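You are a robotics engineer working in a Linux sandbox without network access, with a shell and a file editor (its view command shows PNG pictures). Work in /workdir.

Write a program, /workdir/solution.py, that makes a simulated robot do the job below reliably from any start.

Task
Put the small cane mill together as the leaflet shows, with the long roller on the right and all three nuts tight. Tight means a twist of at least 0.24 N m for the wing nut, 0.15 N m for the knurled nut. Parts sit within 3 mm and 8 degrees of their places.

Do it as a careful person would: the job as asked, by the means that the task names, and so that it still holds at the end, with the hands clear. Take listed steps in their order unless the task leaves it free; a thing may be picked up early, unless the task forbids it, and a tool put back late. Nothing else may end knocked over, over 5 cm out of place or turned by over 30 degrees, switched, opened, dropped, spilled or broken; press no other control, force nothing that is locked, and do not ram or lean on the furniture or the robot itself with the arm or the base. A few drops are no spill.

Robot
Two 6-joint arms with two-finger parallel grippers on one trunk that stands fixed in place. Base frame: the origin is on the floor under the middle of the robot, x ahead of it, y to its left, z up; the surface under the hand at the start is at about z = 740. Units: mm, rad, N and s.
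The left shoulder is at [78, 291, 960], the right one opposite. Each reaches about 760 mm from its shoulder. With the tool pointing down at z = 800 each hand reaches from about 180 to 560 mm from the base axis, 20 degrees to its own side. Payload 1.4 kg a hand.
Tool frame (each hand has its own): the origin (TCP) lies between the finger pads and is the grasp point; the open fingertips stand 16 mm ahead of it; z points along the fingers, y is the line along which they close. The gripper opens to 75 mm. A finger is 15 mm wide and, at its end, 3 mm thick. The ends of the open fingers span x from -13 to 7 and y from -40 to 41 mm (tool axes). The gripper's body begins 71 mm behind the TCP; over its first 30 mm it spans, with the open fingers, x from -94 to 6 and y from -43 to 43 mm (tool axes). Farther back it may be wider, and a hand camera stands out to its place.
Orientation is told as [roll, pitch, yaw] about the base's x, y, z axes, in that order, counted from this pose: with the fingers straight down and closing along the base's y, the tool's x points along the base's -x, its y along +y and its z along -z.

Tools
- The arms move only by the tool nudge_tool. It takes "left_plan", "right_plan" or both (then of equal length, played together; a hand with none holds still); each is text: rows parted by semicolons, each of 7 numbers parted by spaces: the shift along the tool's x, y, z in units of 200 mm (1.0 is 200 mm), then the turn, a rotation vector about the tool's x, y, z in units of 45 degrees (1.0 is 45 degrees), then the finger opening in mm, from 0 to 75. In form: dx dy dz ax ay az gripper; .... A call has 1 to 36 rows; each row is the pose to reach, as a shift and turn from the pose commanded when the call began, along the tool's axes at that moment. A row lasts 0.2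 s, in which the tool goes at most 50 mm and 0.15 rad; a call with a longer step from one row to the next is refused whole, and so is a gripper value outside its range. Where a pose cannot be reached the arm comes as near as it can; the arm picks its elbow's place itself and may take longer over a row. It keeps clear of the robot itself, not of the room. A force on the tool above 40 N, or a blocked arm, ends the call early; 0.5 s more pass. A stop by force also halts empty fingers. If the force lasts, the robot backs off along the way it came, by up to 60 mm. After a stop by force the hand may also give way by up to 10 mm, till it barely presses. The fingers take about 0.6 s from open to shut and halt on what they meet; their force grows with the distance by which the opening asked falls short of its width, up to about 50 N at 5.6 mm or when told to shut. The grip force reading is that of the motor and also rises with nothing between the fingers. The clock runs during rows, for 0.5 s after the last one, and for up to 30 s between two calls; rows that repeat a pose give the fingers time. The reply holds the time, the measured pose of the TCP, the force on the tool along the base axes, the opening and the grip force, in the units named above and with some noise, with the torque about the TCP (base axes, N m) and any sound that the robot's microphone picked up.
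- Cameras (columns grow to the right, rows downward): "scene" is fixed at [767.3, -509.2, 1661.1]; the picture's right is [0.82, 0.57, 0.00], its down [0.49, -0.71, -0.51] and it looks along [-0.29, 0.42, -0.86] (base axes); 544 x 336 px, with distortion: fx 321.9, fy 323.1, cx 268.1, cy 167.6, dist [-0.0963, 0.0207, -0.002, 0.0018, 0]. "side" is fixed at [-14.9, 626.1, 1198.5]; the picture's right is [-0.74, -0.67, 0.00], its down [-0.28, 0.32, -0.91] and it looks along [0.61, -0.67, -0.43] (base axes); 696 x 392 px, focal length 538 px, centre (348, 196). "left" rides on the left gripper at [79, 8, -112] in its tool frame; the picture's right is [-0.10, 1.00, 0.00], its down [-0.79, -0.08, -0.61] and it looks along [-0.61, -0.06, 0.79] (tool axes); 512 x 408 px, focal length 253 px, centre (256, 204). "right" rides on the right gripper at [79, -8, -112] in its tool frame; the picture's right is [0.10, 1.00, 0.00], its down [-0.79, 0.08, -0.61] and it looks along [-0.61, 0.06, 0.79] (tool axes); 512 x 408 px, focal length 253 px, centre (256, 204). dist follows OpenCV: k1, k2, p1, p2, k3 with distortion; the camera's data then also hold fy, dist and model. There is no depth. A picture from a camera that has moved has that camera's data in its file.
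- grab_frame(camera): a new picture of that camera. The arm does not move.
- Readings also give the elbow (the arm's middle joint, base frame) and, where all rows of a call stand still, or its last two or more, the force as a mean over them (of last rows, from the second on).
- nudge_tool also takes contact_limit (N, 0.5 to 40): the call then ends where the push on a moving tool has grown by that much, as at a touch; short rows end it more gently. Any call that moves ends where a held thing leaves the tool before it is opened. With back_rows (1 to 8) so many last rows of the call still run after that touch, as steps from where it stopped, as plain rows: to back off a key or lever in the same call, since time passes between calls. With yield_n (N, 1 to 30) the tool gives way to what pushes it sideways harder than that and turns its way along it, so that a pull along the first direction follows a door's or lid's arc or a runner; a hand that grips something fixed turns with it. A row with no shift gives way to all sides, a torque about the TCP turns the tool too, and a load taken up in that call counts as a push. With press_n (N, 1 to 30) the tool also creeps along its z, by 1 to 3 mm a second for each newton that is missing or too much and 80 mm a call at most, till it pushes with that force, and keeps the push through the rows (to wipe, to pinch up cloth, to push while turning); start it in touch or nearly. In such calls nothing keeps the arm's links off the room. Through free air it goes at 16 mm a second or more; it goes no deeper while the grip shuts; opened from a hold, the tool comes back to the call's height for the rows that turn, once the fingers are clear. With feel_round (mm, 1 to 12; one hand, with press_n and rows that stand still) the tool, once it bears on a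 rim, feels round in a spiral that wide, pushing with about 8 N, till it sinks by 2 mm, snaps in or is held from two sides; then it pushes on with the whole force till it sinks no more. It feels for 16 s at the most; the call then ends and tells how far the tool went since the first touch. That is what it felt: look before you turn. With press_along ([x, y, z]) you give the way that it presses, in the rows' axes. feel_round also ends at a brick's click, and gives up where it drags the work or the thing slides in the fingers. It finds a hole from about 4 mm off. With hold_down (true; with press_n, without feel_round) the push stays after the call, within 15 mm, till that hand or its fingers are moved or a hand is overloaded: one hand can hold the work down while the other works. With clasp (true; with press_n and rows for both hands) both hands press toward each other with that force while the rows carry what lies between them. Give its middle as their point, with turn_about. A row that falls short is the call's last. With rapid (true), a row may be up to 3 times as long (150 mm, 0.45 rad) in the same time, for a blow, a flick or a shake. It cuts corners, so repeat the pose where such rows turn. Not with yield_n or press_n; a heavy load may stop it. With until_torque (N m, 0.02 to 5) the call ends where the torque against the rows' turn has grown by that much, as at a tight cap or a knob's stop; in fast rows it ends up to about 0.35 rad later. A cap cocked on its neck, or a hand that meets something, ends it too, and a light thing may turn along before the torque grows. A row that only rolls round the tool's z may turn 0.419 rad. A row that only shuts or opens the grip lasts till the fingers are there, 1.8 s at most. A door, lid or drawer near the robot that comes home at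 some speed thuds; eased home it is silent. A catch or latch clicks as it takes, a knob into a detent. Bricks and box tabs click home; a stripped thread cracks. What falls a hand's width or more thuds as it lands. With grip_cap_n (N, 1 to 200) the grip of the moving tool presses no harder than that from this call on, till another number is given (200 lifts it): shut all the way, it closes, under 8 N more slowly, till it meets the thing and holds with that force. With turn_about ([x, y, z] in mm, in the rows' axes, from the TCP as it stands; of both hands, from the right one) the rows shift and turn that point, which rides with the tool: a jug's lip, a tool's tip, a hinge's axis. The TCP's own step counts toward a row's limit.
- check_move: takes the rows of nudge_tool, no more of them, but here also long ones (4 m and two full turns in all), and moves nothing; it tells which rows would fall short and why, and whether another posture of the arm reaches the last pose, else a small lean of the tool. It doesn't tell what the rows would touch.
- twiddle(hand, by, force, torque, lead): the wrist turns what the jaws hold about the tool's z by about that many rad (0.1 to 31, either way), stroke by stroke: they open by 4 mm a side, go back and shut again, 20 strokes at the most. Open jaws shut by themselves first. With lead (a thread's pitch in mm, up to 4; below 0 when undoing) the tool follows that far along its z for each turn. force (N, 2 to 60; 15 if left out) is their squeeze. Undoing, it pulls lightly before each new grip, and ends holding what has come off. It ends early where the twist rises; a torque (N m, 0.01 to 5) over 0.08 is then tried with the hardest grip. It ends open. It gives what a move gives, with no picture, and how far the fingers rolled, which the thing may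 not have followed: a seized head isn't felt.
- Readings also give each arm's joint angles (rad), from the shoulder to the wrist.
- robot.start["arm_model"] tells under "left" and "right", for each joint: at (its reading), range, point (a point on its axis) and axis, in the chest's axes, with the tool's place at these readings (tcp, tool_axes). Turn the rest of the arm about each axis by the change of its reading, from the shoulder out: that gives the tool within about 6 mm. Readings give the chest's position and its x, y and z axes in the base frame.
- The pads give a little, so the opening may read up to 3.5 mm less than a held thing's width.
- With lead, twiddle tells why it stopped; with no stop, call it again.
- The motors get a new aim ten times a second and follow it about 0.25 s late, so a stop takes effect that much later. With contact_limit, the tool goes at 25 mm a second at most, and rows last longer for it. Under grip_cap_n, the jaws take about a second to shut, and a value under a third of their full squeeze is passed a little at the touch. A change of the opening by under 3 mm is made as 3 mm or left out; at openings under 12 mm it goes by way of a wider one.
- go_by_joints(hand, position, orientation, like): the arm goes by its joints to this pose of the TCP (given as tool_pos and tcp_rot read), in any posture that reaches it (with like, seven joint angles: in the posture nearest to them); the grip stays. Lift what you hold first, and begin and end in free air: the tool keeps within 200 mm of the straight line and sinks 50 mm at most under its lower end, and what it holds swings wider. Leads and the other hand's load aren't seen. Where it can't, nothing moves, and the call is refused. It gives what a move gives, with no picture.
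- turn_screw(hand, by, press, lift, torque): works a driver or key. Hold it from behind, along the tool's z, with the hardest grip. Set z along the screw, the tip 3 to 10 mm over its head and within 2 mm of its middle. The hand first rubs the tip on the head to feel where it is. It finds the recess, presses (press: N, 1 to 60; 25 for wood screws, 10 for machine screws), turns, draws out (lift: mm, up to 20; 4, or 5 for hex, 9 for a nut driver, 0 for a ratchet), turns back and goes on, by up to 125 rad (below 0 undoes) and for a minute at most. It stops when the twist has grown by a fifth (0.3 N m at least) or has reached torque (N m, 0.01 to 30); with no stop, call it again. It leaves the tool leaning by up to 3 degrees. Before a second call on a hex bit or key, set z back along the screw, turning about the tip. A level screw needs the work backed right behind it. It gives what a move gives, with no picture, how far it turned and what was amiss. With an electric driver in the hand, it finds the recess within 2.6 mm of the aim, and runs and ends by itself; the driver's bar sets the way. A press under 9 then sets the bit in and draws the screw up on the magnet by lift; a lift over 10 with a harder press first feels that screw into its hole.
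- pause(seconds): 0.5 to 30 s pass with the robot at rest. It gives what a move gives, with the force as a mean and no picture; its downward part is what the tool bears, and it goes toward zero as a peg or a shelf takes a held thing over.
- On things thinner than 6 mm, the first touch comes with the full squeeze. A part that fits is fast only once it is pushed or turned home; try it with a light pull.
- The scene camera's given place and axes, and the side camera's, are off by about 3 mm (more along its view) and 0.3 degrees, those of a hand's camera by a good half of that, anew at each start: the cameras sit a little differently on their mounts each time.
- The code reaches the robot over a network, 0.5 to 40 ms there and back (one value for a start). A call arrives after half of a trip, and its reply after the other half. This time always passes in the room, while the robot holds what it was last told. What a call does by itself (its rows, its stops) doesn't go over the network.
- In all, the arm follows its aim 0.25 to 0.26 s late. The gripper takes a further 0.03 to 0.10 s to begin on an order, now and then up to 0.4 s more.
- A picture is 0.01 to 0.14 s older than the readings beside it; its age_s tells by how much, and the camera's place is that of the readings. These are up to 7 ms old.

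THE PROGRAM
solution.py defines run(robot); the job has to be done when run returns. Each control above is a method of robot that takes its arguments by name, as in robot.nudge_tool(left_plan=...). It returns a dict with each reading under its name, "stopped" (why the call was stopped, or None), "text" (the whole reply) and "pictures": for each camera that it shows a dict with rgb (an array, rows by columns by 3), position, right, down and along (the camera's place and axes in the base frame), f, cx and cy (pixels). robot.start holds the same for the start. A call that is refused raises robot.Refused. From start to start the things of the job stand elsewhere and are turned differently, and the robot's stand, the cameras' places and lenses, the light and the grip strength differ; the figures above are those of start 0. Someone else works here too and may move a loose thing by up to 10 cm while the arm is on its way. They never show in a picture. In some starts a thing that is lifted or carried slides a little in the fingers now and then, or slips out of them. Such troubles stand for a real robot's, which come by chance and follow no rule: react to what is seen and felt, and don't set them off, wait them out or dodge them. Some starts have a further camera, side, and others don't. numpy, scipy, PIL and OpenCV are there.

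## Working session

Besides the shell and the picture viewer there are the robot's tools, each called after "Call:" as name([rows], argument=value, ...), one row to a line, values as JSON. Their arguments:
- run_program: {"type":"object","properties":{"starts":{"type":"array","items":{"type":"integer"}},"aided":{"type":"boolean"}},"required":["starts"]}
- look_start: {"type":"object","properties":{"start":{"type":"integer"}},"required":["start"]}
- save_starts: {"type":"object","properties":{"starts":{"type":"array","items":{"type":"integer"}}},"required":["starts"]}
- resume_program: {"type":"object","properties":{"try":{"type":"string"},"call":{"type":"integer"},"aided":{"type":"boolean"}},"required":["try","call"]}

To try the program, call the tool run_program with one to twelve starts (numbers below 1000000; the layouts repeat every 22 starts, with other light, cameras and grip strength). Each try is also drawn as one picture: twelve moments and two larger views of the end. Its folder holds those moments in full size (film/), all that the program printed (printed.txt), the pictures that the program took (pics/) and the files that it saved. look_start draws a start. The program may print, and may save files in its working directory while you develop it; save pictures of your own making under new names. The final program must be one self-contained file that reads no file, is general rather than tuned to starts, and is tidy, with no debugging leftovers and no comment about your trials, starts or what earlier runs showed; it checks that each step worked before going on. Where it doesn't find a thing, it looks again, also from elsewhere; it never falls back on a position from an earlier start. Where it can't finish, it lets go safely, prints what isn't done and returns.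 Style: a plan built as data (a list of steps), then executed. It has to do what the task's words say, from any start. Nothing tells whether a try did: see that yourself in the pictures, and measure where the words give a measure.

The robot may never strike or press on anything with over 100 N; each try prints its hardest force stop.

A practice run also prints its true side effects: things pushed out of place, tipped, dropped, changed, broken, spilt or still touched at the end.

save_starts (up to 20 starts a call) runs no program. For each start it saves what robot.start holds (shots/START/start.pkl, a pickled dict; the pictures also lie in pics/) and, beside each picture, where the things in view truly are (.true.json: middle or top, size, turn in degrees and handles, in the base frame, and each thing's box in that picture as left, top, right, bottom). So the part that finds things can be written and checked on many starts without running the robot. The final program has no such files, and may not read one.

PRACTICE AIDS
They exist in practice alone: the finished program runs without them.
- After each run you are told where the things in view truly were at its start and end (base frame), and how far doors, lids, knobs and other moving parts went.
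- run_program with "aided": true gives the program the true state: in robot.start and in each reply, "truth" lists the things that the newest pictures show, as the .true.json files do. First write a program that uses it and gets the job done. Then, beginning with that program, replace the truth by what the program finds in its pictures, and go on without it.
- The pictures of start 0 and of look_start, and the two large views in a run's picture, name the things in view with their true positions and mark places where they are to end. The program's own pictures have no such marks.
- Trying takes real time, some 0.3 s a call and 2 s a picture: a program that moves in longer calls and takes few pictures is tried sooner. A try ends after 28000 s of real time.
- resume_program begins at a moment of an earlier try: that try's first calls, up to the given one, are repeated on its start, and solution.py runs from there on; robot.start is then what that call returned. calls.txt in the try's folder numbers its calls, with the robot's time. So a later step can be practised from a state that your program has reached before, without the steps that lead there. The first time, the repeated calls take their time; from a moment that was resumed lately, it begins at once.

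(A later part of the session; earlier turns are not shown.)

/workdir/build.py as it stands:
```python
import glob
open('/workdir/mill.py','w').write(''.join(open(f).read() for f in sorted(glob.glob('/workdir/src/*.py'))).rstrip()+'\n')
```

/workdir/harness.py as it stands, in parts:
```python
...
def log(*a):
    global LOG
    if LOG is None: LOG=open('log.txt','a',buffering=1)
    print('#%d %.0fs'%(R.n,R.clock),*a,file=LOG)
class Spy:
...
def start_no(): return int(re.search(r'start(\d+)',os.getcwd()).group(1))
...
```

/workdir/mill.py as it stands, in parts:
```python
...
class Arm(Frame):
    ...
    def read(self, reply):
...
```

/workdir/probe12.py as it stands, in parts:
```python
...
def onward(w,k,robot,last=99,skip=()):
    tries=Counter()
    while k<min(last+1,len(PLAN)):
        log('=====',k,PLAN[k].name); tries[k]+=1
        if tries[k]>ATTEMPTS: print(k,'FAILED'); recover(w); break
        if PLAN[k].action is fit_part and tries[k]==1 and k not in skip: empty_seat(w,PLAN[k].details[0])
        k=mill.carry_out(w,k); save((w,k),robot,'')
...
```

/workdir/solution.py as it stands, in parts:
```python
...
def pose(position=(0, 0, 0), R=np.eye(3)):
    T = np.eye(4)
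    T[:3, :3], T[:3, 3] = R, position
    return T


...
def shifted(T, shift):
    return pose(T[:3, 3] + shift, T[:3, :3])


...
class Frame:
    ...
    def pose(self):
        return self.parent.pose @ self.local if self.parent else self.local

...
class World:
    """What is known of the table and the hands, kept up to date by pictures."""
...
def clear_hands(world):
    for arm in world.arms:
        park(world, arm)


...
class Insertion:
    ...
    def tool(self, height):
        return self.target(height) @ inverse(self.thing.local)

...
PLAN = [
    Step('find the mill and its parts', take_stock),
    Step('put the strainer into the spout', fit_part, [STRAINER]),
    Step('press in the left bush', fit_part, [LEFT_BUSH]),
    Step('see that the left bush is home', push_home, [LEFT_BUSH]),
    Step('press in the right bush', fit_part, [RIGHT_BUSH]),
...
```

```bash
cd /workdir && cat > probe13.py <<'E'
import sys; sys.path.insert(0,'/workdir')
from probe12 import *
def run(robot):
    harness.R=robot=Spy(robot,0)
    w=World(robot,[s.details[0].kind for s in PLAN if s.action is fit_part])
    onward(w,0,robot,11,range(20))
    real=mill.take
    def take(w,t,c):
        if len(w.tried)>1: return real(w,t,c)
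        d=np.array([-np.sign(c.tool[0,2])*(9 if start_no()%2 else 12),0,11.5])
        real(w,t,c._replace(grip=c.grip._replace(point=tuple(c.grip.point+d),width=3),tool=shifted(c.tool,d)))
        print('pinched',c.arm.opening); log('PINCHED',c.arm.opening); t.local=t.local@pose(d*[0.3,0,1]); c.arm.width=14
    mill.take=take
    onward(w,12,robot,12,[12]); onward(w,14,robot,14,[14]); clear_hands(w)
E
cp probe13.py solution.py
```

```text
(no output)
```

Call:
run_program(starts=[3,10,13,20], aided=true)

```text
start 3: the program ran to its end; ended at 647 s after 412 calls; force stops 0; side effects: none; picture: runs/080_start3/film.png
truly, at the start (base frame, mm): brass bush middle [538.0, 106.0, 750.0], turned -71.0 degrees; short roller middle [629.0, 177.0, 799.0], turned -78.0 degrees; mill gear middle [605.0, -232.0, 749.0], turned -114.0 degrees; brass bush middle [461.0, 175.0, 750.0], turned -69.0 degrees; long roller middle [643.0, 106.0, 811.0], turned -78.0 degrees; mill gear middle [618.0, -325.0, 749.0], turned -107.0 degrees; bridge plate middle [365.0, 88.0, 757.0], turned -80.0 degrees; mill crank middle [526.0, -249.0, 770.0], turned -86.0 degrees; drain strainer middle [434.0, 251.0, 755.0], turned -107.0 degrees; wing nut middle [422.0, -111.0, 750.0], turned -32.0 degrees; wing nut middle [423.0, -227.0, 750.0], turned 16.0 degrees; knurled nut middle [442.0, -341.0, 747.0], turned -77.0 degrees
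truly, at the end (base frame, mm): brass bush middle [535.0, -74.0, 791.0], turned -49.0 degrees; short roller middle [535.0, -26.0, 838.0], turned -120.0 degrees; mill gear middle [605.0, -232.0, 749.0], turned -114.0 degrees; brass bush middle [535.0, -26.0, 791.0], turned -71.0 degrees; long roller middle [535.0, -74.0, 850.0], turned -135.0 degrees; mill gear middle [618.0, -325.0, 749.0], turned -107.0 degrees; bridge plate middle [535.0, -50.0, 863.0], turned -90.0 degrees; mill crank middle [526.0, -249.0, 770.0], turned -86.0 degrees; drain strainer middle [476.0, -51.0, 795.0], turned -139.0 degrees; wing nut middle [535.0, 35.0, 886.0], turned 5.0 degrees; wing nut middle [535.0, -135.0, 886.0], turned 40.0 degrees; knurled nut middle [442.0, -341.0, 747.0], turned -77.0 degrees; bridge rest middle [364.0, 88.0, 746.0], turned -80.0 degrees
pinched 2.4
pinched 2.4

start 10: the program ran to its end; ended at 605 s after 385 calls; force stops 0; side effects: none; picture: runs/080_start10/film.png
truly, at the start (base frame, mm): brass bush middle [463.0, 134.0, 750.0], turned -80.0 degrees; short roller middle [673.0, 154.0, 799.0], turned -112.0 degrees; mill gear middle [642.0, -208.0, 749.0], turned -59.0 degrees; brass bush middle [523.0, 170.0, 750.0], turned -95.0 degrees; long roller middle [646.0, 87.0, 811.0], turned -112.0 degrees; mill gear middle [611.0, -348.0, 749.0], turned -59.0 degrees; bridge plate middle [382.0, 93.0, 757.0], turned -85.0 degrees; mill crank middle [527.0, -312.0, 770.0], turned -84.0 degrees; drain strainer middle [466.0, 204.0, 755.0], turned -64.0 degrees; wing nut middle [427.0, -128.0, 750.0], turned 12.0 degrees; wing nut middle [427.0, -261.0, 750.0], turned -19.0 degrees; knurled nut middle [445.0, -367.0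, 747.0], turned -106.0 degrees; bridge rest middle [382.0, 93.0, 746.0], turned -85.0 degrees
truly, at the end (base frame, mm): brass bush middle [535.0, -26.0, 791.0], turned -79.0 degrees; short roller middle [535.0, -27.0, 838.0], turned -119.0 degrees; mill gear middle [642.0, -208.0, 749.0], turned -59.0 degrees; brass bush middle [534.0, -74.0, 791.0], turned -119.0 degrees; long roller middle [534.0, -73.0, 851.0], turned -135.0 degrees; mill gear middle [611.0, -348.0, 749.0], turned -59.0 degrees; bridge plate middle [535.0, -50.0, 863.0], turned -90.0 degrees; mill crank middle [527.0, -312.0, 770.0], turned -84.0 degrees; drain strainer middle [476.0, -51.0, 795.0], turned -104.0 degrees; wing nut middle [535.0, 35.0, 886.0], turned 4.0 degrees; wing nut middle [535.0, -135.0, 886.0], turned 39.0 degrees; knurled nut middle [445.0, -367.0, 747.0], turned -106.0 degrees; bridge rest middle [382.0, 93.0, 746.0], turned -85.0 degrees
pinched 2.2
pinched 2.2

start 13: the program ran to its end; ended at 567 s after 372 calls; force stops 0; side effects: none; picture: runs/080_start13/film.png
truly, at the start (base frame, mm): brass bush middle [446.0, 38.0, 750.0], turned -80.0 degrees; short roller middle [642.0, 185.0, 799.0], turned -89.0 degrees; mill gear middle [690.0, -216.0, 749.0], turned -97.0 degrees; brass bush middle [524.0, 130.0, 750.0], turned -59.0 degrees; long roller middle [644.0, 113.0, 811.0], turned -89.0 degrees; mill gear middle [611.0, -370.0, 749.0], turned -59.0 degrees; bridge plate middle [409.0, 192.0, 757.0], turned -92.0 degrees; mill crank middle [409.0, -159.0, 770.0], turned -72.0 degrees; drain strainer middle [478.0, 234.0, 755.0], turned -95.0 degrees; wing nut middle [531.0, -267.0, 750.0], turned -1.0 degrees; wing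 nut middle [342.0, -248.0, 750.0], turned 46.0 degrees; knurled nut middle [421.0, -385.0, 747.0], turned -71.0 degrees; bridge rest middle [409.0, 192.0, 746.0], turned -92.0 degrees; drilled block middle [643.0, 149.0, 751.0], turned -89.0 degrees
truly, at the end (base frame, mm): brass bush middle [535.0, -26.0, 791.0], turned -26.0 degrees; short roller middle [535.0, -26.0, 838.0], turned -121.0 degrees; mill gear middle [690.0, -216.0, 749.0], turned -97.0 degrees; brass bush middle [535.0, -74.0, 791.0], turned -91.0 degrees; long roller middle [535.0, -74.0, 850.0], turned -135.0 degrees; mill gear middle [611.0, -370.0, 749.0], turned -59.0 degrees; bridge plate middle [535.0, -50.0, 863.0], turned -90.0 degrees; mill crank middle [409.0, -159.0, 770.0], turned -72.0 degrees; drain strainer middle [476.0, -51.0, 795.0], turned -134.0 degrees; wing nut middle [535.0, -135.0, 886.0], turned 40.0 degrees; wing nut middle [535.0, 35.0, 886.0], turned 4.0 degrees; knurled nut middle [421.0, -385.0, 747.0], turned -71.0 degrees; bridge rest middle [409.0, 191.0, 746.0], turned -92.0 degrees
pinched 2.4
pinched 2.4

start 20: the program ran to its end; ended at 713 s after 441 calls; force stops 0; side effects: none; picture: runs/080_start20/film.png
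truly, at the start (base frame, mm): brass bush middle [433.0, 2.0, 750.0], turned -111.0 degrees; short roller middle [633.0, 212.0, 799.0], turned -70.0 degrees; mill gear middle [667.0, -105.0, 749.0], turned -56.0 degrees; brass bush middle [534.0, 183.0, 750.0], turned -101.0 degrees; long roller middle [657.0, 144.0, 811.0], turned -70.0 degrees; mill gear middle [636.0, -198.0, 749.0], turned -82.0 degrees; bridge plate middle [432.0, 222.0, 757.0], turned -75.0 degrees; mill crank middle [530.0, -252.0, 770.0], turned -84.0 degrees; drain strainer middle [558.0, 267.0, 755.0], turned -79.0 degrees; wing nut middle [403.0, -110.0, 750.0], turned -42.0 degrees; wing nut middle [362.0, -199.0, 750.0], turned 9.0 degrees; knurled nut middle [580.0, -306.0, 747.0], turned -121.0 degrees; bridge rest middle [432.0, 222.0, 746.0], turned -75.0 degrees
truly, at the end (base frame, mm): brass bush middle [534.0, -26.0, 791.0], turned -29.0 degrees; short roller middle [535.0, -26.0, 838.0], turned -120.0 degrees; mill gear middle [667.0, -105.0, 749.0], turned -56.0 degrees; brass bush middle [535.0, -74.0, 791.0], turned -134.0 degrees; long roller middle [534.0, -74.0, 850.0], turned -134.0 degrees; mill gear middle [636.0, -198.0, 749.0], turned -82.0 degrees; bridge plate middle [535.0, -51.0, 863.0], turned -90.0 degrees; mill crank middle [530.0, -252.0, 770.0], turned -84.0 degrees; drain strainer middle [476.0, -50.0, 795.0], turned -122.0 degrees; wing nut middle [535.0, 35.0, 886.0], turned 5.0 degrees; wing nut middle [535.0, -135.0, 886.0], turned 39.0 degrees; knurled nut middle [580.0, -306.0, 747.0], turned -121.0 degrees; bridge rest middle [433.0, 222.0, 746.0], turned -75.0 degrees
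  the strainer is not where it was
pinched 2.3
pinched 2.3
```

```bash
cd /workdir && cp old/mill075.py solution.py && for s in 3 10; do echo == $s; grep -A28 PINCHED runs/080_start$s/log.txt | cut -c1-170 | head -32; done; grep -n -B14 -A10 "strainer is not where" runs/080_start20/log.txt | cut -c1-170 | head -60
```

```text
== 3
#340 529s PINCHED 2.4
#342 535s travel l [515.  34. 926.] miss [-4.  0. -3.] cpu 1.2 sim 6
#343 535s look l wing nut uns OK 0.70/73 mill 0.55 [ -2.5  84.1 153.7] lean 1.6 yaw -176 | err [-4.2 -0.1  0.1] tilt 1 yaw 4.0
#344 538s ease l miss [1.2 1.  0.3] [-0.  -0.1  0.2] trail [ 0.  1.  1. -2. -6. -3.] w 0.1 q3 1.29
#347 545s look l wing nut  OK 0.68/74 mill 0.56 [  1.   86.4 152.5] lean 0.1 yaw -175 | err [-3.7  0.2 -0. ] tilt 0 yaw 5.0
#348 545s look r wing nut  OK 0.42/114 mill 0.00 [  1.3  86.5 152.9] lean 1.9 yaw -175 | err [-3.4  0.3  0.3] tilt 0 yaw 5.0
#349 548s ease l miss [-0.5 -1.1 -0. ] [-0.1  0.  -0.1] trail [-0.  1.  1. -2. -5. -3.] w 0.1 q3 1.24
#349 548s miss 1.32
#350 552s ease l miss [-1.   0.9 -1.3] [ 0.2  0.2 -0.1] trail [-0.  2. -1. -2. -5. -2.] w 0.1 q3 1.25
#350 552s miss 1.25
#351 555s ease l miss [-0.1 -1.3  1.2] [-0.1  0.  -0.1] trail [-1.  1.  1. -3. -5. -2.] w 0.1 q3 1.24
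#351 555s miss 1.35
#352 558s ease l miss [-0.1 -0.   0.6] [ 0.  -0.1  0.2] trail [-1.  2.  1. -4. -5. -3.] w 0.1 q3 1.24
#352 558s miss 0.15
#353 558s look l wing nut  OK 0.59/77 mill 0.57 [  0.2  84.6 147.4] lean 0.1 yaw -175 | err [-3.5  0.4  0.8] tilt 2 yaw 5.0
#354 558s look r wing nut  OK 0.39/109 mill 0.00 [ -0.   84.7 147.6] lean 0.1 yaw -175 | err [-3.7  0.5  1. ] tilt 2 yaw 5.0
#354 558s miss 0.57
#355 560s dip l 10.9 moved [ 0.4 -0.1 -3.9] F [-6.2  5.   1.1] open 2.4
#356 562s drag l moved [-0.1 -0.1 -7.2] turn -0 F [ 3.  -2.1  6.6] M [-0.04  0.15 -0.02] open 2.4
#358 564s press l 5.0 moved [-0.7 -1.  -0.6] F [ 1.7 -1.4 -0.1] open 2.4
#359 564s look l wing nut uns OK 0.58/79 mill 0.52 [  0.6  85.4 135.3] lean 0.5 yaw -175 | err [-4.1  0.2 -0.3] tilt 0 yaw 5.0
#360 564s look r wing nut  OK 0.29/103 mill 0.00 [  0.3  85.5 136. ] lean 0.8 yaw -175 | err [-4.4  0.3  0.4] tilt 0 yaw 5.0
#362 569s glide l  moved [-0.2  0.7 21.5] F [ 0.9  0.2 -0.5] open 20.4
#362 569s lift l 25.0 moved [-0.2  0.7 21.5] F [ 0.9  0.2 -0.5] open 20.4
#363 569s look l wing nut  OK 0.42/160 mill 0.56 [ -0.   85.2 136.2] lean 0.2 yaw -175 | err [-4.7  0.   0.6] tilt 0 yaw 5.0
#364 569s look r wing nut  OK 0.33/124 mill 0.00 [  0.2  85.3 136.4] lean 0.5 yaw -175 | err [-4.5  0.1  0.8] tilt 0 yaw 5.0
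#364 569s ===== 14 put the right wing nut on
#366 576s travel l [ 300.  380. 1020.] miss [ 1.  1. -0.] cpu 0.6 sim 7
#369 584s travel r [ 413. -230.  822.] miss [-3.  1. -1.] cpu 1.1 sim 8
--
#384 603s PINCHED 2.4
#386 608s travel r [ 521. -143.  928.] miss [ 1. -0.  0.] cpu 1.1 sim 5
== 10
#312 493s PINCHED 2.2
#314 498s travel r [504.  37. 924.] miss [-0. -0. -1.] cpu 1.1 sim 6
#315 498s look r wing nut uns OK 0.67/69 mill 0.48 [  3.1  85.  155.7] lean 1.3 yaw 6 | err [-9.9  3.9  1.1] tilt 0 yaw 5.0
#316 501s ease r miss [-1.1  0.1  0.8] [ 0.2 -0.1 -0.1] trail [-3.  2. -3. -5. -7. -2.] w 0.1 q3 1.33
#319 507s look r wing nut  OK 0.68/65 mill 0.47 [ -1.1  85.7 153.5] lean 0.2 yaw 5 | err [-10.    4.6   0.9] tilt 1 yaw 4.0
#320 507s look l wing nut  OK 0.57/112 mill 0.56 [ -1.9  85.6 153.9] lean 1.0 yaw 5 | err [-10.8   4.5   1.3] tilt 1 yaw 4.0
#321 511s ease r miss [ 0.2  0.9 -0.1] [0.2 0.3 0.2] trail [-3.  0. -0. -7. -4. -2.] w 0.1 q3 1.30
#321 511s miss 1.05
#322 514s ease r miss [ 0.8 -0.7  0.7] [ 0.  -0.2 -0. ] trail [-2.  1. -1. -6. -4. -2.] w 0.1 q3 1.31
#322 514s miss 1.10
#323 517s ease r miss [ 0.2 -0.2  0.5] [-0.2 -0.2 -0.1] trail [-2.  1. -1. -5. -6. -1.] w 0.1 q3 1.31
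#323 517s miss 0.45
#324 517s look r wing nut  OK 0.52/71 mill 0.50 [ -0.1  85.7 147.2] lean 0.2 yaw 5 | err [-11.    3.5   1.6] tilt 1 yaw 4.0
#325 517s look l wing nut  OK 0.56/111 mill 0.56 [ -0.1  85.7 147.2] lean 0.3 yaw 5 | err [-11.    3.5   1.6] tilt 1 yaw 4.0
#325 517s miss 0.50
#326 520s dip r 10.5 moved [-0.5 -0.4 -8.2] F [-4.3 -5.7  2. ] open 2.2
#327 521s drag r moved [ 0.7  0.6 -1.9] turn -0 F [2.7 3.2 7.6] M [-0.04  0.34  0.06] open 2.2
#329 523s press r 5.0 moved [-0.2 -0.4 -0.7] F [-2.1 -1.7  0.2] open 2.2
#330 523s look r wing nut uns OK 0.54/72 mill 0.46 [ -0.5  84.8 136.1] lean 0.7 yaw 5 | err [-11.4   3.7   0.5] tilt 0 yaw 4.0
#331 523s look l wing nut  OK 0.45/111 mill 0.56 [ -0.   84.9 136.2] lean 0.5 yaw 4 | err [-10.9   3.7   0.6] tilt 0 yaw 4.0
#333 528s glide r  moved [ 0.5  1.1 22. ] F [6.5 5.8 1.5] open 20.2
#333 528s lift r 25.7 moved [ 0.5  1.1 22. ] F [6.5 5.8 1.5] open 20.2
#334 528s look r wing nut  OK 0.45/156 mill 0.51 [  0.   85.  136.7] lean 0.8 yaw 4 | err [-10.9   3.8   1.1] tilt 0 yaw 4.0
#335 528s look l wing nut  OK 0.53/139 mill 0.60 [  0.1  85.  136.5] lean 0.8 yaw 4 | err [-10.8   3.9   0.9] tilt 0 yaw 4.0
#335 528s ===== 14 put the right wing nut on
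#337 534s travel l [ 300.  380. 1020.] miss [ 1. -2.  0.] cpu 0.4 sim 6
#340 542s travel r [ 413. -258.  821.] miss [-2. -1.  1.] cpu 1.0 sim 7
#341 542s look r wing nut uns OK 0.60/159 mill 0.57 [-108.6 -211.6   -0.7] lean 0.5 yaw 161 | err [-9.1  2.3 -0.1] tilt 0 yaw -19.0
#341 542s TAKE wing nut right cost 0.2 at [ 418. -259.  740.] head -18 tilt 25 goal [ 525. -131.  876.] lean 1>0 tilt 25 width 3
--
#351 554s PINCHED 2.2
#353 560s travel r [ 515. -140.  928.] miss [ 1. -2. -1.] cpu 1.1 sim 6
12-#23 28s found short roller [631. 216. 790.] yaw 19 lean 0 dir 0 off 4 | err [-1.6  3.8  0. ] tilt 0 yaw -70.0
13-#23 28s found long roller [656. 147. 790.] yaw 24 lean 0 dir 0 off 4 | err [-0.5  3.5 -0. ] tilt 0 yaw -70.0
14-#23 28s found plate [429. 225. 757.] yaw 105 lean 0 dir 0 off 4 | err [-2.9  2.7 -0. ] tilt 0 yaw -75.0
15-#23 28s found wing nut [ 359. -197.  745.] yaw 9 lean 0 dir 0 off 3 | err [-2.8  1.7 -0. ] tilt 0 yaw 9.0
16-#23 28s found wing nut [ 401. -109.  745.] yaw 138 lean 0 dir 0 off 3 | err [-2.4  1.5 -0. ] tilt 0 yaw -42.0
17-#23 28s found gear [ 634. -196.  744.] yaw 97 lean 0 dir 0 off 2 | err [-1.8  1.8  0. ] tilt 0 yaw -82.0
18-#23 28s found gear [ 665. -103.  744.] yaw 34 lean 0 dir 0 off 3 | err [-2.5  2.2  0. ] tilt 0 yaw -56.0
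19-#23 28s found crank [ 529. -260.  745.] yaw -84 lean 0 dir 0 off 2 | err [-1.3  1.  -0. ] tilt 0 yaw -84.0
20-#23 28s found knurled nut [ 578. -305.  749.] yaw -0 lean 0 dir 0 off 2 | err [-2.   0.9  0. ] tilt 0 yaw -121.0
21-#23 28s still lost []
22-#23 28s ===== 1 put the strainer into the spout
23-#25 37s travel l [551. 274. 831.] miss [-3. -1.  1.] cpu 0.8 sim 9
24-#26 37s look l strainer uns NO 0.04/260 mill 0.47 [ 22.8 321.4   0.6] lean 0.1 yaw 1 | err [-57.2 -23.3   0. ] tilt 0 yaw -69.0
25-#27 37s look l strainer uns NO 0.05/260 mill 0.44 [ 22.8 321.5   0.6] lean 0.2 yaw 1 | err [-57.2 -23.3   0. ] tilt 0 yaw -69.0
26:#27 37s TROUBLE the strainer is not where it was @ confirm < inspect < fetch < fit_part
27-#30 44s travel l [ 300.  380. 1020.] miss [ 3.  1. -1.] cpu 0.6 sim 5
28-#31 45s ===== 1 put the strainer into the spout
29-#34 48s shoot left fing 0.86 fing 0.97 mill 0.51 plat 0.71 rest 0.38 gear 0.36 gear 0.30 shor 0.54 long 0.57 bloc 0.73 bush 0.65 bush 0.71
30-#34 48s found strainer [611. 300. 754.] yaw -0 lean 0 dir 0 off 62 WRONG | err [-2.3  5.3  0. ] tilt 0 yaw -69.0
31-#34 48s still lost []
32-#37 55s shoot left fing 0.78 fing 0.88 mill 0.48 plat 0.73 rest 0.47 gear 0.12 gear 0.14 shor 0.49 long 0.40 bloc 0.68 bush 0.34 bush 0.45 wing 0.52 wing 0.50
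33-#40 60s shoot left fing 0.93 fing 0.98 mill 0.54 shor 0.81 long 0.61 bloc 0.81 bush 0.72
34-#43 64s shoot left fing 0.82 fing 0.98 shor 0.79 long 0.62 bloc 0.67 bush 0.73
35-#43 64s found strainer [612. 301. 754.] yaw -0 lean 0 dir 0 off 64 WRONG | err [-0.6  6.1  0. ] tilt 0 yaw -69.0
36-#43 64s still lost []
```

```bash
cd /workdir && python3 build.py && cp mill.py solution.py && cp mill.py old/mill081.py && cp -r src old/src081 && python3 -c "import ast;ast.parse(open('solution.py').read())" && (python3 -m pyflakes solution.py 2>/dev/null; grep -nE "open\(|pickle|truth|TODO|debug|start [0-9]" solution.py); df -h . | tail -1; free -g | head -2
```

```text
/dev/vda        252G  3.7G   78G   5% /
               total        used        free      shared  buff/cache   available
Mem:               3           0           3           0           0           3
```

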